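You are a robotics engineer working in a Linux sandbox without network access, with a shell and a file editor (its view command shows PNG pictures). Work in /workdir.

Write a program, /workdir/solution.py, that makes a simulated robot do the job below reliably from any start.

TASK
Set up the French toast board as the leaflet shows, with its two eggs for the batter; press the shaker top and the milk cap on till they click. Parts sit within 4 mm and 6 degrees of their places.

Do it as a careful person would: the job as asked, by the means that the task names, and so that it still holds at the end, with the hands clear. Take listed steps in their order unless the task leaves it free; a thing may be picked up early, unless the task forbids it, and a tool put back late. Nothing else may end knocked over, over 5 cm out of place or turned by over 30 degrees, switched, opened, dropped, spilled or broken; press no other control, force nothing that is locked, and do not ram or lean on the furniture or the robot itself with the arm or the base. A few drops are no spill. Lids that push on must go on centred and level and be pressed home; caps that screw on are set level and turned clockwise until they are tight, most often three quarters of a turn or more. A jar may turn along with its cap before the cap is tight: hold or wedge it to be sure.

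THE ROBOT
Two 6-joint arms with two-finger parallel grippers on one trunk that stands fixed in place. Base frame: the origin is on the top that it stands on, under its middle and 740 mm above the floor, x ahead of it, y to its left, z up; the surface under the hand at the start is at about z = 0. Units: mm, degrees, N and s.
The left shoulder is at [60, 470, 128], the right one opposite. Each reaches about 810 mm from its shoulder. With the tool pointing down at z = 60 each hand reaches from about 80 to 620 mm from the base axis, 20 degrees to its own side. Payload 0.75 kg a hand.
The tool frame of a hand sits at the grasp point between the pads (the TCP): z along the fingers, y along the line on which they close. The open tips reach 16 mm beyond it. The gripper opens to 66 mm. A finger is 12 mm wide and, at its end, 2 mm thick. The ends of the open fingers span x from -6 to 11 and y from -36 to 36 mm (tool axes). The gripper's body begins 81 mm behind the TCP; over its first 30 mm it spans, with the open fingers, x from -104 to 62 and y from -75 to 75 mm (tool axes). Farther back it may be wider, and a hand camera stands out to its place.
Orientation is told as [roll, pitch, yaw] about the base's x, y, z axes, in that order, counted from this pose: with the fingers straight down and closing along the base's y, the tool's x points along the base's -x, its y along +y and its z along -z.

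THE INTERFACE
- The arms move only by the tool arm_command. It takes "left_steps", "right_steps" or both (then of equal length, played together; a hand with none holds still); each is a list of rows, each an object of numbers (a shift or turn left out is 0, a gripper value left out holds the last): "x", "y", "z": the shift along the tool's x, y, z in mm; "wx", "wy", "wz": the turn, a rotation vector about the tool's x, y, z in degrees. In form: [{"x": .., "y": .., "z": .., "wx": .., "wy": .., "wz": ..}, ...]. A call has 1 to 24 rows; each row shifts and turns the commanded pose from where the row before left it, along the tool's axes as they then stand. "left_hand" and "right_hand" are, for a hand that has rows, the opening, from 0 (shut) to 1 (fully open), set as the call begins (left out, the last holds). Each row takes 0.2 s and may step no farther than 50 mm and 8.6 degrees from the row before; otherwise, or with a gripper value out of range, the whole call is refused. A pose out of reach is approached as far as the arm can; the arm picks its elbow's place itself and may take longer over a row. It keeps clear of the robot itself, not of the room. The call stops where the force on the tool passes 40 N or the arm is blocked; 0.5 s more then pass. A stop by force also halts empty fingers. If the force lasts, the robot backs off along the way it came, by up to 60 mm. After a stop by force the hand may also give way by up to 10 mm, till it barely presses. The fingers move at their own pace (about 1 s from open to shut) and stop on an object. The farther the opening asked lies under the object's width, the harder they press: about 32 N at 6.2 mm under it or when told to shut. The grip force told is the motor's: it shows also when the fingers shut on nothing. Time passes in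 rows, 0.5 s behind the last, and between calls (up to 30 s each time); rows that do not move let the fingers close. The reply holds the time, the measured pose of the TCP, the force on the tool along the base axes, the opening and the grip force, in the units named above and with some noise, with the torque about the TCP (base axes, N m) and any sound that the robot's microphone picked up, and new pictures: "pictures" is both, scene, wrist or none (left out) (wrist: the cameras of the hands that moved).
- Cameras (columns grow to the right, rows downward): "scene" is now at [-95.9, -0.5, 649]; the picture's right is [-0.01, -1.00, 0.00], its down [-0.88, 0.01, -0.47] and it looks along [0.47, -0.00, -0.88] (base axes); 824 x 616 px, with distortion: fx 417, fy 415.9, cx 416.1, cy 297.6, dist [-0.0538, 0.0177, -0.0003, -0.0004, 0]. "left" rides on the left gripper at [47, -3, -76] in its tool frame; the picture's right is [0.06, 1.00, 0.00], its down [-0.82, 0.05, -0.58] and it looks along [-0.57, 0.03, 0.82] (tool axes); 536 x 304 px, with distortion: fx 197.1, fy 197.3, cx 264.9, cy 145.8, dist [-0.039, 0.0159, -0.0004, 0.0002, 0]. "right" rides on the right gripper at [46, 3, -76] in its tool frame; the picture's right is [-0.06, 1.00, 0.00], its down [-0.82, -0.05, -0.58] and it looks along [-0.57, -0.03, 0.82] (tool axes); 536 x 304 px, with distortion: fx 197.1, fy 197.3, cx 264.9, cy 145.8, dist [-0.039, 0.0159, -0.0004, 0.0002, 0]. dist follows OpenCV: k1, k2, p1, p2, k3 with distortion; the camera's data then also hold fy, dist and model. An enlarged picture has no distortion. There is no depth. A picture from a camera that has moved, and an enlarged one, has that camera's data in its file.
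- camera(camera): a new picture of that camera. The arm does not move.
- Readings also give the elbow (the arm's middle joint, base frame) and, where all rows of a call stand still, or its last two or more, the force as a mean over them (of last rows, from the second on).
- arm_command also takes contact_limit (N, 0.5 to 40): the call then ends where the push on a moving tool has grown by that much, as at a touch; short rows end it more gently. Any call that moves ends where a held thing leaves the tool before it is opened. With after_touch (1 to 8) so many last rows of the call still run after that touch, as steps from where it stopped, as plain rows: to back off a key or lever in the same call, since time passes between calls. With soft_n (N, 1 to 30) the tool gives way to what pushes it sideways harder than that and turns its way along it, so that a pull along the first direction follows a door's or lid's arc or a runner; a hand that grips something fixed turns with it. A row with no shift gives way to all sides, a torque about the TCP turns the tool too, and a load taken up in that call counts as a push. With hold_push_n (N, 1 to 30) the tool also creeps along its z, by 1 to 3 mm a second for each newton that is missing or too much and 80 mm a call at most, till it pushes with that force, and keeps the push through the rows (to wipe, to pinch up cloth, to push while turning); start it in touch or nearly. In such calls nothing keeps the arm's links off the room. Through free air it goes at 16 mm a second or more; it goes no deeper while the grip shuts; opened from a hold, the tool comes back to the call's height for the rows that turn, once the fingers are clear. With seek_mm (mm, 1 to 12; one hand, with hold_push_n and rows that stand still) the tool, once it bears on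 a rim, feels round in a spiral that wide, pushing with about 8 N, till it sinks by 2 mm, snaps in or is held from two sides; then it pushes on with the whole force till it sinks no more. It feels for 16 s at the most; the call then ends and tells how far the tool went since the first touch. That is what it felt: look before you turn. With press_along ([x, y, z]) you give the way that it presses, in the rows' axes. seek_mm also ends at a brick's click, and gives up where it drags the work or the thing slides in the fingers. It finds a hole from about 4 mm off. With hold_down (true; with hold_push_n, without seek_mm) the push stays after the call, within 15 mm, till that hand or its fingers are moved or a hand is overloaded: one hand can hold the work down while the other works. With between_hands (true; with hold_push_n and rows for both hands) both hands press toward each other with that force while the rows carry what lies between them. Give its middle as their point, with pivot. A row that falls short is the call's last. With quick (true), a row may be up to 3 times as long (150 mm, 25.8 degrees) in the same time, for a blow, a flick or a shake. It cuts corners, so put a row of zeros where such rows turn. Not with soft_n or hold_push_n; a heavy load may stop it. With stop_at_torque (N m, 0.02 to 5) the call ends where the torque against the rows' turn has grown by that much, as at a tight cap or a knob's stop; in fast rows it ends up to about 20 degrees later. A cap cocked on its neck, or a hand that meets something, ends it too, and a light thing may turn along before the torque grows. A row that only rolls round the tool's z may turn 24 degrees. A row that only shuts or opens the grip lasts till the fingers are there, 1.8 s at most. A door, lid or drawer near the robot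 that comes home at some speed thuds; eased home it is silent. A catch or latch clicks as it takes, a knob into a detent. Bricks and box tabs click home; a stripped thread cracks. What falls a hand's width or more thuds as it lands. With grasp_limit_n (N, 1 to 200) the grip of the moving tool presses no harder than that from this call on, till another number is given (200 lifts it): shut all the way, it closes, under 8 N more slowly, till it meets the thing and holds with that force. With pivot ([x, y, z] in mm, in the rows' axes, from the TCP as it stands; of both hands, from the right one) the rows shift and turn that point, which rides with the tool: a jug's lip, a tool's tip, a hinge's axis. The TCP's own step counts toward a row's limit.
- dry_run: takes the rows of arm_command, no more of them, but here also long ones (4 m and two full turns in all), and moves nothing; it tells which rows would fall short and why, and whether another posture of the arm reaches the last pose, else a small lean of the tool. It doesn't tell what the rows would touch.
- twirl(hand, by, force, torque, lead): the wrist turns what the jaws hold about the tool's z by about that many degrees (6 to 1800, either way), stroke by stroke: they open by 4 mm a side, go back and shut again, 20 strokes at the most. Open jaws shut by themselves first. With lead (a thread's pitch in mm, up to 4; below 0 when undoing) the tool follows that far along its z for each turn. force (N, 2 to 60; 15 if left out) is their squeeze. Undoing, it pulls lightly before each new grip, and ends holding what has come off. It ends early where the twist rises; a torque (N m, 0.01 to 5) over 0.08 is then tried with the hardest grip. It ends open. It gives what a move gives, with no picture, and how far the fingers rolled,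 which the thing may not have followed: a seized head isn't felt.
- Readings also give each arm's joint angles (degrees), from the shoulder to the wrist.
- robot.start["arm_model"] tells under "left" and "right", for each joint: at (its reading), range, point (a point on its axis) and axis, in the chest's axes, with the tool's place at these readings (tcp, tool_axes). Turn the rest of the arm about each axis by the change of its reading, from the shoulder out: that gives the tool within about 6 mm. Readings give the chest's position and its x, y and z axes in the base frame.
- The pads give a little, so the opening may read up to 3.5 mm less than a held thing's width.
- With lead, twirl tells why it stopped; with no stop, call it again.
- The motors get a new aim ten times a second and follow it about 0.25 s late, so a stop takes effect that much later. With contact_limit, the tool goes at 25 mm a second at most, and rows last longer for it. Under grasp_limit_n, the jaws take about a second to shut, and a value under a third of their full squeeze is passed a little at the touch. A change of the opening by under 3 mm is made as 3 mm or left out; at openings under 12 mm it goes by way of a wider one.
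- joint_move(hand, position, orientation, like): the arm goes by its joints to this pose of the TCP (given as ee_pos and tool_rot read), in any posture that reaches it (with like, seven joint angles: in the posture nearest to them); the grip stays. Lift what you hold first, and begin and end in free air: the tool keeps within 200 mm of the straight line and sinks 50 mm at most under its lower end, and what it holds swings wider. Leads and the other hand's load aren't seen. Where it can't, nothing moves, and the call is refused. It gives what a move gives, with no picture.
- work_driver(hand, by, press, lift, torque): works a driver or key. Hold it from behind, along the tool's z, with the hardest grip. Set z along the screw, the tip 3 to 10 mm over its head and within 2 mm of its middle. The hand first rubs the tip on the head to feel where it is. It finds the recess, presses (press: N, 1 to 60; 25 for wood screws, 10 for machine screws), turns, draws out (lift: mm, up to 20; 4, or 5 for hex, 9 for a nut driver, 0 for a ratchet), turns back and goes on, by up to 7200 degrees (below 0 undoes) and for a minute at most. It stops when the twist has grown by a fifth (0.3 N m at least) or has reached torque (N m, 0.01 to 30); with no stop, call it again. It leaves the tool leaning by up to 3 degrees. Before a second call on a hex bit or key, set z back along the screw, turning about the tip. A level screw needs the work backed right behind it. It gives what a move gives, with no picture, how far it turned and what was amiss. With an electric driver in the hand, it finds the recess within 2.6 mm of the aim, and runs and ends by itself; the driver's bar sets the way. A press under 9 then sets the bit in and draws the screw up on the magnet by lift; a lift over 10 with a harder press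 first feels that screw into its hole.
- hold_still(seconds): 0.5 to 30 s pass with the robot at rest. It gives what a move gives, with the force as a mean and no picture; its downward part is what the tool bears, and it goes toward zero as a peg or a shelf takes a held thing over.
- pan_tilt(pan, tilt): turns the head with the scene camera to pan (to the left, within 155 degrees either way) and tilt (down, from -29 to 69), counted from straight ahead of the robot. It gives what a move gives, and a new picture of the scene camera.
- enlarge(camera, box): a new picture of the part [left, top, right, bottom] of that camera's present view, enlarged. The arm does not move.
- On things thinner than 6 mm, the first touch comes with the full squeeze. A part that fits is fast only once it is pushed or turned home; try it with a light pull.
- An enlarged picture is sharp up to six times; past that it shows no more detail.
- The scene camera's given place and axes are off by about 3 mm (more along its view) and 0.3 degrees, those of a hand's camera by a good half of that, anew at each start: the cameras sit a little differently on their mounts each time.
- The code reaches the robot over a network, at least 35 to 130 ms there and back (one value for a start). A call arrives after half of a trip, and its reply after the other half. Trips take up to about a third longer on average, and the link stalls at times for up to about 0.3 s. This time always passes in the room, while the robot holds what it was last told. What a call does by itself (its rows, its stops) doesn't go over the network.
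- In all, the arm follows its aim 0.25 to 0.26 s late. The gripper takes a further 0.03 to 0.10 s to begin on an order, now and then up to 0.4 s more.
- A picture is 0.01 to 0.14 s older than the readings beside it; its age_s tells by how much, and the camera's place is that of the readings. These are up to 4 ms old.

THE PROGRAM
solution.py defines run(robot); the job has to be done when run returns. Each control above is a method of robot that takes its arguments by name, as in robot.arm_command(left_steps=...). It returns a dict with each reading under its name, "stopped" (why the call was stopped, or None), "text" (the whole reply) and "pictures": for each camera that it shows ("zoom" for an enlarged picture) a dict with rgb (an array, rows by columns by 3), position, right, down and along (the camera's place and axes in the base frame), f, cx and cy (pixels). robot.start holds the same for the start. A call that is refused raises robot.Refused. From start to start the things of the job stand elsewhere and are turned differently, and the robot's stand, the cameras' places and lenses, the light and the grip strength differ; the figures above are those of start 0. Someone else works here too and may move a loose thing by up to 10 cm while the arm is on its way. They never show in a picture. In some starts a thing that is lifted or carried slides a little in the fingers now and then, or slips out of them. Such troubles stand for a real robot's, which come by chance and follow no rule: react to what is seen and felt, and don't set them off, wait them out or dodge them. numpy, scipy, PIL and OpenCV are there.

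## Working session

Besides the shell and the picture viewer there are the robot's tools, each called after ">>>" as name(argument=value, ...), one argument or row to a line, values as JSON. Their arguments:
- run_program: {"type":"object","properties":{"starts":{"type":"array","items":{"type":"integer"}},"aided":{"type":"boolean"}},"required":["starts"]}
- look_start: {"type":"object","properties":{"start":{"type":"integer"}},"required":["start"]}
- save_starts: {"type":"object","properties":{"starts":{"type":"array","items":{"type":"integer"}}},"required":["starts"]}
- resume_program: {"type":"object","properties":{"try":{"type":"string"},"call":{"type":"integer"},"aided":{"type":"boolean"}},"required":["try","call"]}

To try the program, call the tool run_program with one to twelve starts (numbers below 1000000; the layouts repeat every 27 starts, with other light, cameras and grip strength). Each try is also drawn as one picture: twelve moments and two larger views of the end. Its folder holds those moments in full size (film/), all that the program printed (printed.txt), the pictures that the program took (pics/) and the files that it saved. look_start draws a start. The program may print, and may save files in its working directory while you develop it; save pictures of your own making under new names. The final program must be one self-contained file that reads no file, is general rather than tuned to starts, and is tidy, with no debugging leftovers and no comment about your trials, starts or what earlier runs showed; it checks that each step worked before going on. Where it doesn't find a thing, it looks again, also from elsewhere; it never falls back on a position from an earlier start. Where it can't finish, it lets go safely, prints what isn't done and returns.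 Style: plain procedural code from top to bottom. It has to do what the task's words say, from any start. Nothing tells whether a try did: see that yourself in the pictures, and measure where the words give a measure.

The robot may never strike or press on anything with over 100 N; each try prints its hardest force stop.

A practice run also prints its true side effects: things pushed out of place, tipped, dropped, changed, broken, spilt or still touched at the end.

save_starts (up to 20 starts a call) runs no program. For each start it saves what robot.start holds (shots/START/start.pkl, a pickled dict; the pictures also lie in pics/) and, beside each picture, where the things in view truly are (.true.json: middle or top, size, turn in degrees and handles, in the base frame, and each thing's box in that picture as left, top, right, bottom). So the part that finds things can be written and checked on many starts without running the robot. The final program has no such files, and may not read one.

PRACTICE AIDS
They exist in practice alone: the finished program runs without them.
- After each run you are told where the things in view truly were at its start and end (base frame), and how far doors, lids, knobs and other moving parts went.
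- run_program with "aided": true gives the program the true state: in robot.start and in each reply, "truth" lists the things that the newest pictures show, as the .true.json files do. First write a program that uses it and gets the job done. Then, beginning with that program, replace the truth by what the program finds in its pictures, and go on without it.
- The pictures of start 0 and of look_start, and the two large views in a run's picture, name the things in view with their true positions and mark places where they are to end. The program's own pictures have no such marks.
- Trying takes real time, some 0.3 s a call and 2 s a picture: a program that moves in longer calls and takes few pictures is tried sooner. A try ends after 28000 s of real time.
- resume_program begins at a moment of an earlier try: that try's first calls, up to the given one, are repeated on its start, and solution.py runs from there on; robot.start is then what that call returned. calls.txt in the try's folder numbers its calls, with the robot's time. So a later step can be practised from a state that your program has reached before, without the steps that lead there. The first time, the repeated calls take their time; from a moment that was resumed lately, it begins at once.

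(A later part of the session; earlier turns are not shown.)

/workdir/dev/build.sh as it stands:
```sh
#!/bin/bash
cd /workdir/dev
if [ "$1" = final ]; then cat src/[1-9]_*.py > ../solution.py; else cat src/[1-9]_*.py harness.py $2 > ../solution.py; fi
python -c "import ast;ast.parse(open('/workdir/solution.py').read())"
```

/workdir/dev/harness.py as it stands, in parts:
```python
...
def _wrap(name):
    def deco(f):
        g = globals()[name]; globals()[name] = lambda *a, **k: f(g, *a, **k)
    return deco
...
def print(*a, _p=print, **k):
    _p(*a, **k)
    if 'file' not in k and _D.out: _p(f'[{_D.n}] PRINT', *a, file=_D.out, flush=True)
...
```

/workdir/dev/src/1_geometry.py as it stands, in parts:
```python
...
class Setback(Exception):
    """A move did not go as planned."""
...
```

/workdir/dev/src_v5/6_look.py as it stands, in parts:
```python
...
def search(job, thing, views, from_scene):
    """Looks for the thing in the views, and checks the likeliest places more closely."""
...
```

>>> run_program(
  starts=[209,211,207],
  aided=true,
)

```text
start 209: the program ran to its end; ended at 508 s after 385 calls; force stops 0; side effects: none; picture: runs/036_start209/film.png
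truly, at the start (base frame, mm): station board middle [310.0, -93.0, 36.0], turned 0.0 degrees; dipping tub middle [473.0, 302.0, 42.0], turned -89.0 degrees; dipping tub middle [494.0, -431.0, 42.0], turned -98.0 degrees; white egg middle [360.0, 346.0, 32.0], turned -89.0 degrees; white egg middle [361.0, 256.0, 32.0], turned -89.0 degrees; small milk bottle middle [386.0, -347.0, 59.0], turned -98.0 degrees; square cinnamon shaker middle [376.0, -421.0, 44.0], turned -98.0 degrees; vanilla bottle middle [367.0, -488.0, 49.0], turned -98.0 degrees; beating fork middle [281.0, 300.0, 18.0], turned -179.0 degrees; milk bottle cap middle [173.0, -332.0, 6.0], turned 2.0 degrees; shaker top middle [79.0, -336.0, 8.0], turned 46.0 degrees; french toast board leaflet middle [630.0, -60.0, 133.0], turned -90.0 degrees; egg tray middle [385.0, 301.0, 8.0], turned -89.0 degrees; milk and spice tray middle [406.0, -419.0, 6.0], turned -98.0 degrees
truly, at the end (base frame, mm): station board middle [310.0, -93.0, 36.0], turned 0.0 degrees; dipping tub middle [405.0, -49.0, 54.0], turned 180.0 degrees; dipping tub middle [215.0, -48.0, 54.0], turned 0.0 degrees; white egg middle [210.0, -161.0, 44.0], turned -114.0 degrees; white egg middle [145.0, -161.0, 44.0], turned -149.0 degrees; small milk bottle middle [386.0, -347.0, 59.0], turned -98.0 degrees; square cinnamon shaker middle [376.0, -421.0, 44.0], turned -98.0 degrees; vanilla bottle middle [367.0, -488.0, 49.0], turned -98.0 degrees; beating fork middle [281.0, 299.0, 18.0], turned -179.0 degrees; milk bottle cap middle [173.0, -332.0, 6.0], turned 2.0 degrees; shaker top middle [79.0, -336.0, 8.0], turned 46.0 degrees; yellow napkin middle [136.0, 699.0, 24.0], its own corners [[103.0, 729.0, 1.0], [124.0, 581.0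, 5.0], [165.0, 725.0, 59.0], [144.0, 823.0, -11.0]], 22% lying open; milk and spice tray middle [406.0, -419.0, 6.0], turned -98.0 degrees; egg tray middle [385.0, 301.0, 8.0], turned -89.0 degrees
Setback: enough
Not done: milk, cap, shaker, top, vanilla, fork

start 211: the program ran to its end; ended at 361 s after 299 calls; force stops 0; side effects: none; picture: runs/036_start211/film.png
truly, at the start (base frame, mm): station board middle [322.0, -3.0, 36.0], turned -91.0 degrees; dipping tub middle [474.0, 370.0, 42.0], turned -85.0 degrees; dipping tub middle [463.0, -347.0, 42.0], turned -87.0 degrees; white egg middle [358.0, 405.0, 32.0], turned -85.0 degrees; white egg middle [365.0, 315.0, 32.0], turned -85.0 degrees; small milk bottle middle [342.0, -285.0, 59.0], turned -87.0 degrees; square cinnamon shaker middle [345.0, -359.0, 44.0], turned -87.0 degrees; vanilla bottle middle [348.0, -427.0, 49.0], turned -87.0 degrees; beating fork middle [283.0, 353.0, 18.0], turned -175.0 degrees; milk bottle cap middle [126.0, -301.0, 6.0], turned -170.0 degrees; shaker top middle [253.0, -381.0, 12.0], turned 34.0 degrees; milk and spice tray middle [375.0, -351.0, 6.0], turned -87.0 degrees; french toast board leaflet middle [630.0, -10.0, 133.0], turned -90.0 degrees; egg tray middle [387.0, 362.0, 8.0], turned -85.0 degrees
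truly, at the end (base frame, mm): station board middle [322.0, -3.0, 36.0], turned -91.0 degrees; dipping tub middle [368.0, 90.0, 54.0], turned -93.0 degrees; dipping tub middle [366.0, -98.0, 54.0], turned -91.0 degrees; white egg middle [255.0, 98.0, 44.0], turned -129.0 degrees; white egg middle [256.0, 163.0, 44.0], turned -114.0 degrees; small milk bottle middle [342.0, -285.0, 59.0], turned -87.0 degrees; square cinnamon shaker middle [345.0, -359.0, 44.0], turned -87.0 degrees; vanilla bottle middle [348.0, -427.0, 49.0], turned -87.0 degrees; beating fork middle [283.0, 353.0, 18.0], turned -175.0 degrees; milk bottle cap middle [126.0, -301.0, 6.0], turned -170.0 degrees; shaker top middle [253.0, -381.0, 12.0], turned 34.0 degrees; yellow napkin middle [136.0, 749.0, 24.0], its own corners [[103.0, 779.0, 1.0], [124.0, 631.0, 5.0], [165.0, 775.0, 59.0], [144.0, 873.0, -11.0]], 22% lying open; milk and spice tray middle [375.0, -351.0, 6.0], turned -87.0 degrees; egg tray middle [387.0, 362.0, 8.0], turned -85.0 degrees
Setback: enough
Not done: milk, cap, shaker, top, vanilla, fork

start 207: the program ran to its end; ended at 409 s after 312 calls; force stops 0; side effects: none; picture: runs/036_start207/film.png
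truly, at the start (base frame, mm): station board middle [217.0, 86.0, 36.0], turned 96.0 degrees; dipping tub middle [417.0, 479.0, 42.0], turned -86.0 degrees; dipping tub middle [443.0, -271.0, 42.0], turned -84.0 degrees; white egg middle [301.0, 515.0, 32.0], turned -86.0 degrees; white egg middle [308.0, 426.0, 32.0], turned -86.0 degrees; small milk bottle middle [318.0, -216.0, 59.0], turned -84.0 degrees; square cinnamon shaker middle [326.0, -290.0, 44.0], turned -84.0 degrees; vanilla bottle middle [333.0, -358.0, 49.0], turned -84.0 degrees; beating fork middle [226.0, 464.0, 18.0], turned -176.0 degrees; milk bottle cap middle [134.0, -314.0, 6.0], turned -117.0 degrees; shaker top middle [91.0, -187.0, 8.0], turned -54.0 degrees; french toast board leaflet middle [585.0, 79.0, 133.0], turned -89.0 degrees; milk and spice tray middle [355.0, -281.0, 6.0], turned -84.0 degrees; egg tray middle [329.0, 472.0, 8.0], turned -86.0 degrees
truly, at the end (base frame, mm): station board middle [217.0, 86.0, 36.0], turned 96.0 degrees; dipping tub middle [163.0, 177.0, 54.0], turned -83.0 degrees; dipping tub middle [183.0, -12.0, 54.0], turned -83.0 degrees; white egg middle [304.0, -71.0, 44.0], turned 180.0 degrees; white egg middle [295.0, -6.0, 44.0], turned -154.0 degrees; small milk bottle middle [318.0, -216.0, 59.0], turned -84.0 degrees; square cinnamon shaker middle [326.0, -290.0, 44.0], turned -84.0 degrees; vanilla bottle middle [333.0, -358.0, 49.0], turned -84.0 degrees; beating fork middle [226.0, 464.0, 18.0], turned -176.0 degrees; milk bottle cap middle [134.0, -314.0, 6.0], turned -117.0 degrees; shaker top middle [91.0, -187.0, 8.0], turned -54.0 degrees; egg tray middle [329.0, 472.0, 8.0], turned -86.0 degrees; milk and spice tray middle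 [355.0, -281.0, 6.0], turned -84.0 degrees
Setback: enough
Not done: milk, cap, shaker, top, vanilla, fork
```

```bash
cd /workdir; for s in 209 211 207; do echo == $s; grep -E "PLAN egg|FLIP|look_closer|SEAT egg|PRINT|STOPPED" runs/036_start$s/debug.txt | cut -c1-210; done
```

```text
== 209
[156] PLAN egg left gap 66 tilt 22 q [ 10.   2. 131.  29.  43. -86.] -> [ 81.  50.  49.   3.  62. -10.] 2.4s total 251s pics 53
[202] SEAT egg [ -0.5  -2.3  -0.2   0.1   0.5 -15.1] True False
[202] PRINT FLIP
[219]   fit look_closer egg 4 share 0.94/0.91 n 201 d [ 0.2  0.   4.3  4.5  0.8 -0.3] [ 146.8 -164.6   16.1] yaw 24.0 tilt 2.0 | e-t [ 1.8 -0.6  0. ] yaw -105.0 tilt 0 z 16.0
[219]   fit look_closer egg 4 share 0.96/0.96 n 192 d [-0.1 -0.2  0.4  2.1  0.5  0. ] [ 146.4 -163.7   16.5] yaw 24.1 tilt 0.5 | e-t [ 1.7 -0.7  0.5] yaw -105.0 tilt 0 z 16.0
[219] PLAN egg None 2.0s total 342s pics 69
[269] PLAN egg right gap 66 tilt 1 q [ 73.   4. 123.   1.  54.   3.] -> [ 63.   8. 117.   0.  56.   3.] 3.3s total 482s pics 69
[316] SEAT egg [216.3 417.9 -11.4  -0.    0.    0.3] False False
[316] SEAT egg [-0.5 -0.2  1.   0.2  0.1 15.3] True False
[316] PRINT FLIP
[333]   fit look_closer egg 4 share 0.97/0.74 n 179 d [-0.2  0.2 -3.1 -1.   0.6 -0.6] [ 211.3 -161.6   17. ] yaw 14.4 tilt 1.0 | e-t [ 1.8 -0.9  1. ] yaw -114.0 tilt 0 z 16.0
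[333]   fit look_closer egg 4 share 0.96/0.96 n 182 d [-0.   0.  -0.  -0.5 -0.4 -0. ] [ 211.5 -161.8   17. ] yaw 14.4 tilt 0.5 | e-t [ 1.8 -0.9  1. ] yaw -114.0 tilt 0 z 16.0
[335] PLAN egg left gap 66 tilt 32 q [ 52.  12. 120. -43.  53. -69.] -> [  91.   55.   42.  -31.   71. -112.] 5.6s total 566s pics 85
[382] SEAT egg [ -0.1  -0.3   0.2   0.3   0.9 -59.9] True False
[382] PRINT Setback: enough
[385] SEAT egg [ -0.1  -0.3   0.2   0.3   0.9 -59.9] True False
[385] PRINT Not done: milk, cap, shaker, top, vanilla, fork
== 211
[165] PLAN egg left gap 66 tilt 12 q [ 23.  14. 111.   8.  63.  27.] -> [ 54.  17. 105.   8.  67.  28.] 2.5s total 254s pics 62
[208] SEAT egg [ 0.   0.3  0.2 -0.6 -0.1 60. ] True False
[208] PRINT FLIP
[229]   fit look_closer egg 4 share 0.92/0.66 n 175 d [ 0.5  1.1  1.  -2.4  2.7  0.3] [258.6 160.5  16.3] yaw -10.0 tilt 0.7 | e-t [ 2.8 -2.3  0.3] yaw -114.0 tilt 0 z 16.0
[229]   fit look_closer egg 4 share 0.91/0.58 n 176 d [-0.9 -0.4 -3.3 -1.3 -1.5  0.7] [258.5 160.4  16.5] yaw -9.9 tilt 0.8 | e-t [ 2.7 -2.3  0.5] yaw -114.0 tilt 0 z 16.0
[231] PLAN egg left gap 66 tilt 12 q [ 19.   3. 126. -11.  53. 124.] -> [ 68.  21.  97. -10.  64. 124.] 7.1s total 338s pics 78
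[275] SEAT egg [-0.9  0.   1.   0.5 -0.1 45.4] True False
[275] PRINT FLIP
[296]   fit look_closer egg 4 share 0.99/0.99 n 179 d [ -1.    1.4   0.1 -23.6 -23.1   0. ] [257.2  97.3  16.5] yaw -45.1 tilt 1.7 | e-t [ 2.7 -1.4  0.5] yaw -129.0 tilt 1 z 16.0
[296]   fit look_closer egg 4 share 1.00/1.00 n 180 d [-0.1  0.1  0.1 -1.  -1.2 -0.1] [257.8  96.8  16.6] yaw -45.1 tilt 0.4 | e-t [ 2.6 -1.4  0.6] yaw -129.0 tilt 1 z 16.0
[296] PRINT Setback: enough
[299] SEAT egg [-1.1  0.1  0.6  0.3  0.2 45.5] True False
[299] PRINT Not done: milk, cap, shaker, top, vanilla, fork
== 207
[181] PLAN egg left gap 66 tilt 12 q [ -3. -14. 145. -14.  40.  69.] -> [68. 46. 54. -6. 67. 31.] 2.3s total 284s pics 63
[228] SEAT egg [ -0.9  -0.3   0.8  -0.   -1.2 165. ] True False
[228] PRINT FLIP
[245]   fit look_closer egg 4 share 0.95/0.95 n 197 d [ 0.2 -0.1  4.6 -4.3  3.7 -0.1] [298.7 -68.8  16.8] yaw -39.0 tilt 0.9 | e-t [-4.9  2.4  0.8] yaw 180.0 tilt 0 z 16.0
[245]   fit look_closer egg 4 share 0.95/0.62 n 199 d [ 0.8  0.3 -3.3 -2.   0.4 -0.4] [298.5 -68.6  17. ] yaw -39.2 tilt 0.9 | e-t [-5.   2.5  1. ] yaw 180.0 tilt 0 z 16.0
[247] PLAN egg left gap 66 tilt 0 q [ 11.  -8. 139.   1.  46. -50.] -> [ 64.  39.  65.   1.  73. -64.] 7.9s total 391s pics 79
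[292] SEAT egg [  -0.7    0.9   -0.3    0.3    1.7 -164.9] True False
[292] PRINT FLIP
[309]   fit look_closer egg 4 share 0.92/0.71 n 196 d [-0.6 -0.  -2.8 -2.5 -0.8  0.6] [289.9  -5.2  16.2] yaw -68.1 tilt 3.4 | e-t [-4.4  2.3  0.2] yaw -154.0 tilt 0 z 16.0
[309]   fit look_closer egg 4 share 0.96/0.96 n 197 d [-0.1 -0.3  0.4  2.9 -0.5 -0.2] [290.   -3.9  16.6] yaw -68.3 tilt 1.0 | e-t [-4.5  2.2  0.6] yaw -154.0 tilt 0 z 16.0
[309] PRINT Setback: enough
[312] SEAT egg [  -0.7    1.3    0.6    0.1    1.4 -164.5] True False
[312] PRINT Not done: milk, cap, shaker, top, vanilla, fork
```

```bash
cd /workdir/dev; echo "['egg']" > drop.txt; cat x_drop.py > x_drop2.py; cat >> x_drop2.py <<'EOF'
@_wrap('plan_step')
def _(g, job, thing):
    if thing.name == 'milk': thing.attempts = 11; raise Setback('enough')
    return g(job, thing)
EOF
./build.sh dev x_drop2.py
```

```text
(no output)
```

>>> run_program(
  starts=[183,184,186,188,190],
  aided=true,
)

```text
start 183: the program ran to its end; ended at 427 s after 318 calls; force stops 0; side effects: none; picture: runs/037_start183/film.png
truly, at the start (base frame, mm): station board middle [327.0, -15.0, 36.0], turned -90.0 degrees; dipping tub middle [453.0, 364.0, 42.0], turned -96.0 degrees; dipping tub middle [453.0, -345.0, 42.0], turned -90.0 degrees; white egg middle [346.0, 421.0, 32.0], turned -96.0 degrees; white egg middle [336.0, 332.0, 32.0], turned -96.0 degrees; small milk bottle middle [335.0, -277.0, 59.0], turned -90.0 degrees; square cinnamon shaker middle [335.0, -351.0, 44.0], turned -90.0 degrees; vanilla bottle middle [335.0, -419.0, 49.0], turned -90.0 degrees; beating fork middle [262.0, 385.0, 18.0], turned 174.0 degrees; milk bottle cap middle [139.0, -302.0, 6.0], turned 79.0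 degrees; shaker top middle [256.0, -313.0, 12.0], turned -49.0 degrees; milk and spice tray middle [365.0, -345.0, 6.0], turned -90.0 degrees; french toast board leaflet middle [629.0, 10.0, 133.0], turned -91.0 degrees; egg tray middle [366.0, 374.0, 8.0], turned -96.0 degrees
truly, at the end (base frame, mm): station board middle [327.0, -15.0, 36.0], turned -90.0 degrees; dipping tub middle [373.0, 79.0, 54.0], turned -92.0 degrees; dipping tub middle [372.0, -110.0, 54.0], turned -91.0 degrees; white egg middle [259.0, 85.0, 44.0], turned -142.0 degrees; white egg middle [261.0, 150.0, 44.0], turned -94.0 degrees; small milk bottle middle [335.0, -277.0, 59.0], turned -90.0 degrees; square cinnamon shaker middle [335.0, -351.0, 44.0], turned -90.0 degrees; vanilla bottle middle [335.0, -419.0, 49.0], turned -90.0 degrees; beating fork middle [260.0, 385.0, 18.0], turned 173.0 degrees; milk bottle cap middle [139.0, -302.0, 6.0], turned 79.0 degrees; shaker top middle [256.0, -313.0, 12.0], turned -49.0 degrees; yellow napkin middle [136.0, 749.0, 24.0], its own corners [[103.0, 779.0, 1.0], [124.0, 631.0, 5.0], [165.0, 775.0, 59.0], [144.0, 873.0, -11.0]], 22% lying open; milk and spice tray middle [365.0, -345.0, 6.0], turned -90.0 degrees; egg tray middle [366.0, 374.0, 8.0], turned -96.0 degrees
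Setback: dropped on purpose
Setback: enough
Not done: milk, cap, shaker, top, vanilla, fork

start 184: the program ran to its end; ended at 398 s after 311 calls; force stops 0; side effects: none; picture: runs/037_start184/film.png
truly, at the start (base frame, mm): station board middle [322.0, -3.0, 36.0], turned -91.0 degrees; dipping tub middle [474.0, 370.0, 42.0], turned -85.0 degrees; dipping tub middle [463.0, -347.0, 42.0], turned -87.0 degrees; white egg middle [358.0, 405.0, 32.0], turned -85.0 degrees; white egg middle [365.0, 315.0, 32.0], turned -85.0 degrees; small milk bottle middle [342.0, -285.0, 59.0], turned -87.0 degrees; square cinnamon shaker middle [345.0, -359.0, 44.0], turned -87.0 degrees; vanilla bottle middle [348.0, -427.0, 49.0], turned -87.0 degrees; beating fork middle [283.0, 353.0, 18.0], turned -175.0 degrees; milk bottle cap middle [126.0, -301.0, 6.0], turned -170.0 degrees; shaker top middle [253.0, -381.0, 12.0], turned 34.0 degrees; milk and spice tray middle [375.0, -351.0, 6.0], turned -87.0 degrees; french toast board leaflet middle [630.0, -10.0, 133.0], turned -90.0 degrees; egg tray middle [387.0, 362.0, 8.0], turned -85.0 degrees
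truly, at the end (base frame, mm): station board middle [322.0, -3.0, 36.0], turned -91.0 degrees; dipping tub middle [368.0, 90.0, 54.0], turned -93.0 degrees; dipping tub middle [366.0, -99.0, 54.0], turned -92.0 degrees; white egg middle [255.0, 98.0, 44.0], turned -130.0 degrees; white egg middle [257.0, 162.0, 44.0], turned 9.0 degrees; small milk bottle middle [342.0, -285.0, 59.0], turned -87.0 degrees; square cinnamon shaker middle [345.0, -359.0, 44.0], turned -87.0 degrees; vanilla bottle middle [348.0, -427.0, 49.0], turned -87.0 degrees; beating fork middle [283.0, 353.0, 18.0], turned -175.0 degrees; milk bottle cap middle [126.0, -301.0, 6.0], turned -170.0 degrees; shaker top middle [253.0, -381.0, 12.0], turned 34.0 degrees; yellow napkin middle [136.0, 749.0, 24.0], its own corners [[103.0, 779.0, 1.0], [124.0, 631.0, 5.0], [165.0, 775.0, 59.0], [144.0, 873.0, -11.0]], 22% lying open; milk and spice tray middle [375.0, -351.0, 6.0], turned -87.0 degrees; egg tray middle [386.0, 362.0, 8.0], turned -85.0 degrees
Setback: dropped on purpose
Setback: enough
Not done: milk, cap, shaker, top, vanilla, fork

start 186: the program ran to its end; ended at 426 s after 342 calls; force stops 0; side effects: none; picture: runs/037_start186/film.png
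truly, at the start (base frame, mm): station board middle [331.0, 45.0, 36.0], turned -94.0 degrees; dipping tub middle [473.0, 397.0, 42.0], turned -93.0 degrees; dipping tub middle [529.0, -309.0, 42.0], turned -87.0 degrees; white egg middle [362.0, 447.0, 32.0], turned -93.0 degrees; white egg middle [358.0, 357.0, 32.0], turned -93.0 degrees; small milk bottle middle [407.0, -248.0, 59.0], turned -87.0 degrees; square cinnamon shaker middle [412.0, -322.0, 44.0], turned -87.0 degrees; vanilla bottle middle [416.0, -390.0, 49.0], turned -87.0 degrees; beating fork middle [281.0, 406.0, 18.0], turned 177.0 degrees; milk bottle cap middle [195.0, -247.0, 6.0], turned 151.0 degrees; shaker top middle [150.0, -326.0, 8.0], turned -142.0 degrees; french toast board leaflet middle [630.0, 40.0, 133.0], turned -90.0 degrees; egg tray middle [385.0, 401.0, 8.0], turned -93.0 degrees; milk and spice tray middle [441.0, -314.0, 6.0], turned -87.0 degrees
truly, at the end (base frame, mm): station board middle [331.0, 45.0, 36.0], turned -94.0 degrees; dipping tub middle [383.0, 136.0, 54.0], turned -94.0 degrees; dipping tub middle [370.0, -52.0, 54.0], turned -94.0 degrees; white egg middle [271.0, 149.0, 44.0], turned -141.0 degrees; white egg middle [275.0, 214.0, 44.0], turned 164.0 degrees; small milk bottle middle [407.0, -248.0, 59.0], turned -87.0 degrees; square cinnamon shaker middle [412.0, -322.0, 44.0], turned -87.0 degrees; vanilla bottle middle [416.0, -390.0, 49.0], turned -87.0 degrees; beating fork middle [280.0, 405.0, 18.0], turned 151.0 degrees; milk bottle cap middle [195.0, -247.0, 6.0], turned 151.0 degrees; shaker top middle [150.0, -326.0, 8.0], turned -142.0 degrees; yellow napkin middle [136.0, 799.0, 24.0], its own corners [[103.0, 829.0, 1.0], [124.0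, 681.0, 5.0], [165.0, 825.0, 59.0], [144.0, 923.0, -11.0]], 22% lying open; egg tray middle [385.0, 401.0, 8.0], turned -93.0 degrees; milk and spice tray middle [441.0, -314.0, 6.0], turned -87.0 degrees
Setback: the tub is not where it was
Setback: dropped on purpose
Setback: enough
Not done: milk, cap, shaker, top, vanilla, fork

start 188: the program ran to its end; ended at 431 s after 332 calls; force stops 0; side effects: none; picture: runs/037_start188/film.png
truly, at the start (base frame, mm): station board middle [317.0, 47.0, 36.0], turned -91.0 degrees; dipping tub middle [448.0, 415.0, 42.0], turned -91.0 degrees; dipping tub middle [471.0, -337.0, 42.0], turned -95.0 degrees; white egg middle [336.0, 462.0, 32.0], turned -91.0 degrees; white egg middle [335.0, 372.0, 32.0], turned -91.0 degrees; small milk bottle middle [359.0, -260.0, 59.0], turned -95.0 degrees; square cinnamon shaker middle [353.0, -333.0, 44.0], turned -95.0 degrees; vanilla bottle middle [347.0, -401.0, 49.0], turned -95.0 degrees; beating fork middle [256.0, 418.0, 18.0], turned 179.0 degrees; milk bottle cap middle [176.0, -294.0, 6.0], turned 21.0 degrees; shaker top middle [283.0, -264.0, 12.0], turned -28.0 degrees; milk and spice tray middle [383.0, -330.0, 6.0], turned -95.0 degrees; french toast board leaflet middle [629.0, 19.0, 133.0], turned -93.0 degrees; egg tray middle [360.0, 416.0, 8.0], turned -91.0 degrees
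truly, at the end (base frame, mm): station board middle [317.0, 47.0, 36.0], turned -91.0 degrees; dipping tub middle [364.0, 141.0, 54.0], turned -92.0 degrees; dipping tub middle [360.0, -49.0, 54.0], turned -91.0 degrees; white egg middle [252.0, 148.0, 44.0], turned -152.0 degrees; white egg middle [254.0, 213.0, 44.0], turned 47.0 degrees; small milk bottle middle [359.0, -260.0, 59.0], turned -95.0 degrees; square cinnamon shaker middle [353.0, -333.0, 44.0], turned -95.0 degrees; vanilla bottle middle [347.0, -401.0, 49.0], turned -95.0 degrees; beating fork middle [256.0, 418.0, 18.0], turned 179.0 degrees; milk bottle cap middle [176.0, -294.0, 6.0], turned 21.0 degrees; shaker top middle [283.0, -264.0, 12.0], turned -28.0 degrees; egg tray middle [360.0, 416.0, 8.0], turned -91.0 degrees; yellow napkin middle [136.0, 799.0, 24.0], its own corners [[103.0, 829.0, 1.0], [124.0, 681.0, 5.0], [165.0, 825.0, 59.0], [144.0, 923.0, -11.0]], 22% lying open; milk and spice tray middle [383.0, -330.0, 6.0], turned -95.0 degrees
Setback: the tub is not where it was
Setback: dropped on purpose
Setback: enough
Not done: milk, cap, shaker, top, vanilla, fork

start 190: the program ran to its end; ended at 494 s after 387 calls; force stops 0; side effects: none; picture: runs/037_start190/film.png
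truly, at the start (base frame, mm): station board middle [372.0, -11.0, 36.0], turned -97.0 degrees; dipping tub middle [466.0, 367.0, 42.0], turned -79.0 degrees; dipping tub middle [453.0, -345.0, 42.0], turned -90.0 degrees; white egg middle [347.0, 390.0, 32.0], turned -79.0 degrees; white egg middle [364.0, 302.0, 32.0], turned -79.0 degrees; small milk bottle middle [335.0, -277.0, 59.0], turned -90.0 degrees; square cinnamon shaker middle [335.0, -351.0, 44.0], turned -90.0 degrees; vanilla bottle middle [335.0, -419.0, 49.0], turned -90.0 degrees; beating fork middle [278.0, 331.0, 18.0], turned -169.0 degrees; milk bottle cap middle [270.0, -403.0, 10.0], turned -21.0 degrees; shaker top middle [114.0, -316.0, 8.0], turned 41.0 degrees; milk and spice tray middle [365.0, -345.0, 6.0], turned -90.0 degrees; egg tray middle [380.0, 351.0, 8.0], turned -79.0 degrees; french toast board leaflet middle [630.0, -10.0, 133.0], turned -90.0 degrees
truly, at the end (base frame, mm): station board middle [372.0, -11.0, 36.0], turned -97.0 degrees; dipping tub middle [430.0, 77.0, 54.0], turned -97.0 degrees; dipping tub middle [406.0, -109.0, 54.0], turned -97.0 degrees; white egg middle [319.0, 97.0, 44.0], turned -130.0 degrees; white egg middle [327.0, 161.0, 44.0], turned -99.0 degrees; small milk bottle middle [335.0, -277.0, 59.0], turned -90.0 degrees; square cinnamon shaker middle [335.0, -351.0, 44.0], turned -90.0 degrees; vanilla bottle middle [335.0, -419.0, 49.0], turned -90.0 degrees; beating fork middle [278.0, 331.0, 18.0], turned -169.0 degrees; milk bottle cap middle [270.0, -403.0, 10.0], turned -21.0 degrees; shaker top middle [114.0, -316.0, 8.0], turned 41.0 degrees; yellow napkin middle [136.0, 749.0, 24.0], its own corners [[103.0, 779.0, 1.0],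 [124.0, 631.0, 5.0], [165.0, 775.0, 59.0], [144.0, 873.0, -11.0]], 22% lying open; milk and spice tray middle [365.0, -345.0, 6.0], turned -90.0 degrees; egg tray middle [380.0, 351.0, 8.0], turned -79.0 degrees
Setback: dropped on purpose
Setback: enough
Not done: milk, cap, shaker, top, vanilla, fork
```

```bash
cd /workdir; for s in 183 184 186 188 190; do echo == $s; grep -E "PLAN egg|look_closer|measure egg|PRINT|STOPPED" runs/037_start$s/debug.txt | sed -E 's/ n [0-9]+ d \[[^]]*\]//; s/ q \[.*\] / /; s/total.*//' | cut -c1-170; done
```

```text
== 183
[169] PLAN egg left gap 66 tilt 0 2.5s 
[186] PRINT DROP egg 0.28582991453038514 22 [333. 305.  28.]
[187] PRINT Setback: dropped on purpose
[215]   fit look_closer egg 4 share 0.80/0.54 [313.4 312.6  25.6] yaw -53.2 tilt 89.1 | e-t [ 5.7 -1.7  0.1] yaw -62.0 tilt 88 z -2.0
[215]   fit look_closer egg 4 share 0.79/0.53 [313.4 312.6  25.6] yaw -53.2 tilt 89.1 | e-t [ 5.7 -1.7  0.1] yaw -62.0 tilt 88 z -2.0
[217] PLAN egg left gap 66 tilt 40 6.0s 
[262]   fit measure egg 2 share 0.99/0.99 [266.4 148.1  16. ] yaw 29.7 tilt 0.6 | e-t [ 5.6 -1.8  0. ] yaw -94.0 tilt 0 z 16.0
[267] PLAN egg left gap 66 tilt 12 2.3s 
[311]   fit measure egg 2 share 1.00/1.00 [264.4  82.8  16.5] yaw -45.2 tilt 0.4 | e-t [ 5.6 -2.   0.5] yaw -142.0 tilt 0 z 16.0
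[315] PRINT Setback: enough
[318] PRINT Not done: milk, cap, shaker, top, vanilla, fork
== 184
[160] PLAN egg left gap 66 tilt 12 2.6s 
[175] PRINT DROP egg 0.5236798301359986 0 [324. 259.  33.]
[176] PRINT Setback: dropped on purpose
[204]   fit look_closer egg 4 share 0.97/0.97 [321.5 250.5  13.6] yaw -89.3 tilt 67.7 | e-t [-0.6 -0.2  0.2] yaw -92.0 tilt 68 z -8.0
[204]   fit look_closer egg 4 share 0.96/0.96 [321.5 250.5  13.6] yaw -88.3 tilt 67.7 | e-t [-0.7 -0.2  0.3] yaw -92.0 tilt 68 z -8.0
[206] PLAN egg left gap 66 tilt 0 2.0s 
[254]   fit measure egg 2 share 0.90/0.75 [257.4 162.3  17.2] yaw 14.5 tilt 2.3 | e-t [-0.7  0.1  1.2] yaw 9.0 tilt 5 z 14.0
[259] PLAN egg left gap 66 tilt 12 2.6s 
[305]   fit measure egg 2 share 1.00/1.00 [254.9  97.6  17.2] yaw -45.4 tilt 0.3 | e-t [-0.  -0.3  1.2] yaw -130.0 tilt 0 z 16.0
[308] PRINT Setback: enough
[311] PRINT Not done: milk, cap, shaker, top, vanilla, fork
== 186
[130] PRINT Setback: the tub is not where it was
[196] PLAN egg left gap 66 tilt 12 3.4s 
[212] PRINT DROP egg 0.43380794075417645 22 [327. 314.  27.]
[213] PRINT Setback: dropped on purpose
[239]   fit look_closer egg 4 share 0.96/0.95 [316.2 354.2  36.5] yaw -53.2 tilt 111.5 | e-t [-4.8  0.3  0.2] yaw -173.0 tilt 111 z -13.0
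[239]   fit look_closer egg 4 share 0.96/0.96 [316.4 354.3  36.2] yaw -53.4 tilt 111.1 | e-t [-4.7  0.4  0.1] yaw -173.0 tilt 111 z -13.0
[241] PLAN egg left gap 66 tilt 40 3.6s 
[286]   fit measure egg 2 share 0.88/0.57 [271.2 214.3  16.6] yaw 26.0 tilt 0.3 | e-t [-3.8  0.5  0.6] yaw 164.0 tilt 0 z 16.0
[292] PLAN egg left gap 66 tilt 0 2.6s 
[334]   fit measure egg 2 share 0.99/0.99 [267.1 149.6  16.4] yaw -48.7 tilt 0.4 | e-t [-3.7  0.7  0.4] yaw -141.0 tilt 0 z 16.0
[338] PRINT Setback: enough
[342] PRINT Not done: milk, cap, shaker, top, vanilla, fork
== 188
[75] PRINT Setback: the tub is not where it was
[185] PLAN egg left gap 66 tilt 12 2.4s 
[201] PRINT DROP egg 0.14579574400014408 0 [335. 372.  25.]
[202] PRINT Setback: dropped on purpose
[230]   fit look_closer egg 4 share 0.81/0.51 [332.1 363.   31. ] yaw 79.0 tilt 101.2 | e-t [0.8 1.9 0.6] yaw 6.0 tilt 99 z -6.0
[230]   fit look_closer egg 4 share 0.82/0.52 [332.1 363.   31. ] yaw 80.5 tilt 101.2 | e-t [0.8 1.9 0.6] yaw 6.0 tilt 99 z -6.0
[232] PLAN egg left gap 66 tilt 30 5.7s 
[278]   fit measure egg 2 share 0.87/0.59 [254.7 213.9  17.3] yaw 28.7 tilt 0.3 | e-t [0.7 1.  1.3] yaw 47.0 tilt 1 z 16.0
[283] PLAN egg left gap 66 tilt 0 3.9s 
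[326]   fit measure egg 2 share 0.99/0.99 [253.5 148.8  16.2] yaw -61.1 tilt 0.6 | e-t [1.6 1.  0.2] yaw -152.0 tilt 0 z 16.0
[329] PRINT Setback: enough
[332] PRINT Not done: milk, cap, shaker, top, vanilla, fork
== 190
[166] PLAN egg left gap 66 tilt 0 2.4s 
[182] PRINT DROP egg 0.16490543987479844 22 [364. 301.  26.]
[183] PRINT Setback: dropped on purpose
[211]   fit look_closer egg 4 share 0.83/0.53 [360.6 291.4  37.6] yaw 64.2 tilt 113.6 | e-t [2.  1.6 0.4] yaw 25.0 tilt 111 z -10.0
[211]   fit look_closer egg 4 share 0.82/0.53 [360.6 291.4  37.5] yaw 64.6 tilt 113.4 | e-t [2.  1.6 0.4] yaw 25.0 tilt 111 z -10.0
[211] PLAN egg None 4.7s 
[215] PLAN egg left gap 66 tilt 30 1.8s 
[217] PLAN egg left gap 66 tilt 10 1.7s 
[219] PLAN egg left gap 66 tilt 0 1.9s 
[221] PLAN egg left gap 66 tilt 10 1.3s 
[223] PLAN egg left gap 66 tilt 20 1.5s 
[268]   fit measure egg 2 share 0.99/0.71 [331.4 177.2  21.2] yaw -95.7 tilt 40.2 | e-t [2.5 1.8 0.6] yaw -79.0 tilt 37 z 3.0
[288]   fit look_closer egg 4 share 0.78/0.55 [330.6 176.7  20.7] yaw -96.6 tilt 38.3 | e-t [2.4 1.9 0.7] yaw -79.0 tilt 37 z 3.0
[288]   fit look_closer egg 4 share 0.79/0.61 [330.5 176.7  20.7] yaw -96.8 tilt 38.1 | e-t [2.4 1.9 0.7] yaw -79.0 tilt 37 z 3.0
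[290] PLAN egg left gap 66 tilt 10 5.6s 
[333]   fit measure egg 2 share 0.94/0.74 [328.5 163.   16.7] yaw -112.4 tilt 0.7 | e-t [1.3 2.3 0.7] yaw -99.0 tilt 2 z 15.0
[338] PLAN egg left gap 66 tilt 22 2.3s 
[381]   fit measure egg 2 share 1.00/1.00 [320.3  98.9  16.5] yaw -52.4 tilt 0.2 | e-t [1.4 1.9 0.5] yaw -130.0 tilt 0 z 16.0
[384] PRINT Setback: enough
[387] PRINT Not done: milk, cap, shaker, top, vanilla, fork
```

```bash
cd /workdir; cat > dev/t2.py <<'EOF'
import glob,re,numpy as np
rows=[]
for d in sorted(glob.glob('/workdir/runs/02[2-9]*/debug.txt'))+sorted(glob.glob('/workdir/runs/03*/debug.txt')):
    for l in open(d):
        m=re.search(r'fit measure (\w+) \d share ([\d.]+)/.* tilt ([\d.]+) \| e-t.* tilt (\d+) z',l)
        if m: rows.append((m[1],float(m[2]),float(m[3]),int(m[4]),d.split('/')[-2]))
for k in sorted({r[0] for r in rows}):
    R=[r for r in rows if r[0]==k and r[3]<20]; print(k,len(R),'true tilt counts',np.bincount([r[3] for r in R]),'est max',np.percentile([r[2] for r in R],[90,99,100]).round(1))
E=[r for r in rows if r[0]=='egg']
print([r[1:] for r in E if 3<=r[3]<20 or r[2]>3 and r[3]<20]); print(np.percentile([r[1] for r in E if r[3]<3],[2,5,10,20,50]))
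EOF
python dev/t2.py
```

```text
cap 167 true tilt counts [167] est max [0.5 0.6 0.6]
egg 187 true tilt counts [173  11   1   0   1   1] est max [  1.3  29.9 177. ]
fork 159 true tilt counts [158   0   0   0   0   1] est max [1.2 2.6 4.5]
milk 83 true tilt counts [83] est max [0.6 0.7 0.7]
shaker 85 true tilt counts [85] est max [0.4 0.6 0.7]
top 166 true tilt counts [166] est max [0.9 1.3 1.4]
tub 189 true tilt counts [189] est max [1.2 2.2 2.8]
vanilla 90 true tilt counts [90] est max [0.6 1.1 1.2]
[(1.0, 177.0, 0, '030_start112'), (0.99, 176.3, 0, '030_start139'), (0.78, 6.1, 0, '031_start139'), (0.99, 1.6, 4, '033_start174'), (0.9, 2.3, 5, '037_start184')]
[0.8336 0.88   0.944  0.98   1.    ]
```

```bash
cd /workdir/dev; ./build.sh dev; cat sum.sh; cat final.py | head -30
```

```text
#!/bin/bash
# sum.sh run [from] [to]
awk -F'[][]' -v a=${2:-0} -v b=${3:-99999} '$2>=a && $2<=b' /workdir/runs/$1/debug.txt | grep -E "PLAN|SEAT|LOWER|SOUND|PRINT|STOP|END" | sed 's/  */ /g; s/ total [0-9]*s pics [0-9]*//' | cut -c1-130 | grep -v "PLAN.*None" | uniq | head -n 60
import pickle, sys, numpy as np, glob
def load(run):
    f=open(f'/workdir/runs/{run}/log.pkl','rb'); L=[]
    while True:
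        try: L.append(pickle.load(f))
        except EOFError: return L
SEATS={'dipping tub':([(-95,45),(95,45)],54,180),'white egg':([(-165,-68),(-100,-68)],44,0),'small milk':([(-22,-68)],71,180),'bottle cap':([(-22,-68)],123,0),
 'cinnamon':([(54,-68)],56,90),'shaker top':([(54,-68)],91,0),'vanilla':([(118,-68)],61,180),'fork':([(172.2,-68)],118,180)}
runs=[r.split('/')[-1] for a in sys.argv[1:] for r in sorted(glob.glob(f'/workdir/runs/{a}*'))]
for run in runs:
    L=load(run); T=[]
    for n,name,kw,r in L[::-1]:
        if r.get('pictures') and r.get('truth'):
            for t in r['truth']:
                if 'centre' in t and not any(u['name']==t['name'] and (np.linalg.norm(np.subtract(u['centre'],t['centre']))<30 or not ('tub' in t['name'] or 'white egg' in t['name'])) for u in T): T.append(t)
            if L[-1][0]-n>4: break
    b=[t for t in T if 'station' in t['name']][0]; a=np.radians(b['yaw']); R=np.array([[np.cos(a),-np.sin(a)],[np.sin(a),np.cos(a)]])
    out=[]; wp=wy=wt=0
    for t in T:
        for k,(ss,z,per) in SEATS.items():
            if k in t['name']:
                p=(np.array(t['centre'][:2])-b['centre'][:2])@R
                e=min(np.linalg.norm([*(p-s),t['centre'][2]-z]) for s in ss); d=(t['yaw']-b['yaw']); y=min(d%per,-d%per) if per else 0; ti=t.get('tilt') or 0
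                wp,wy,wt=max(wp,e),max(wy,y),max(wt,ti)
                if e>3 or y>4 or ti>3: out.append(f'{k} e{e:.1f} y{y:.0f} t{ti}')
    print(run,f'calls {L[-1][0]} worst {wp:.1f}mm yaw {wy:.0f} tilt {wt}',out)
```

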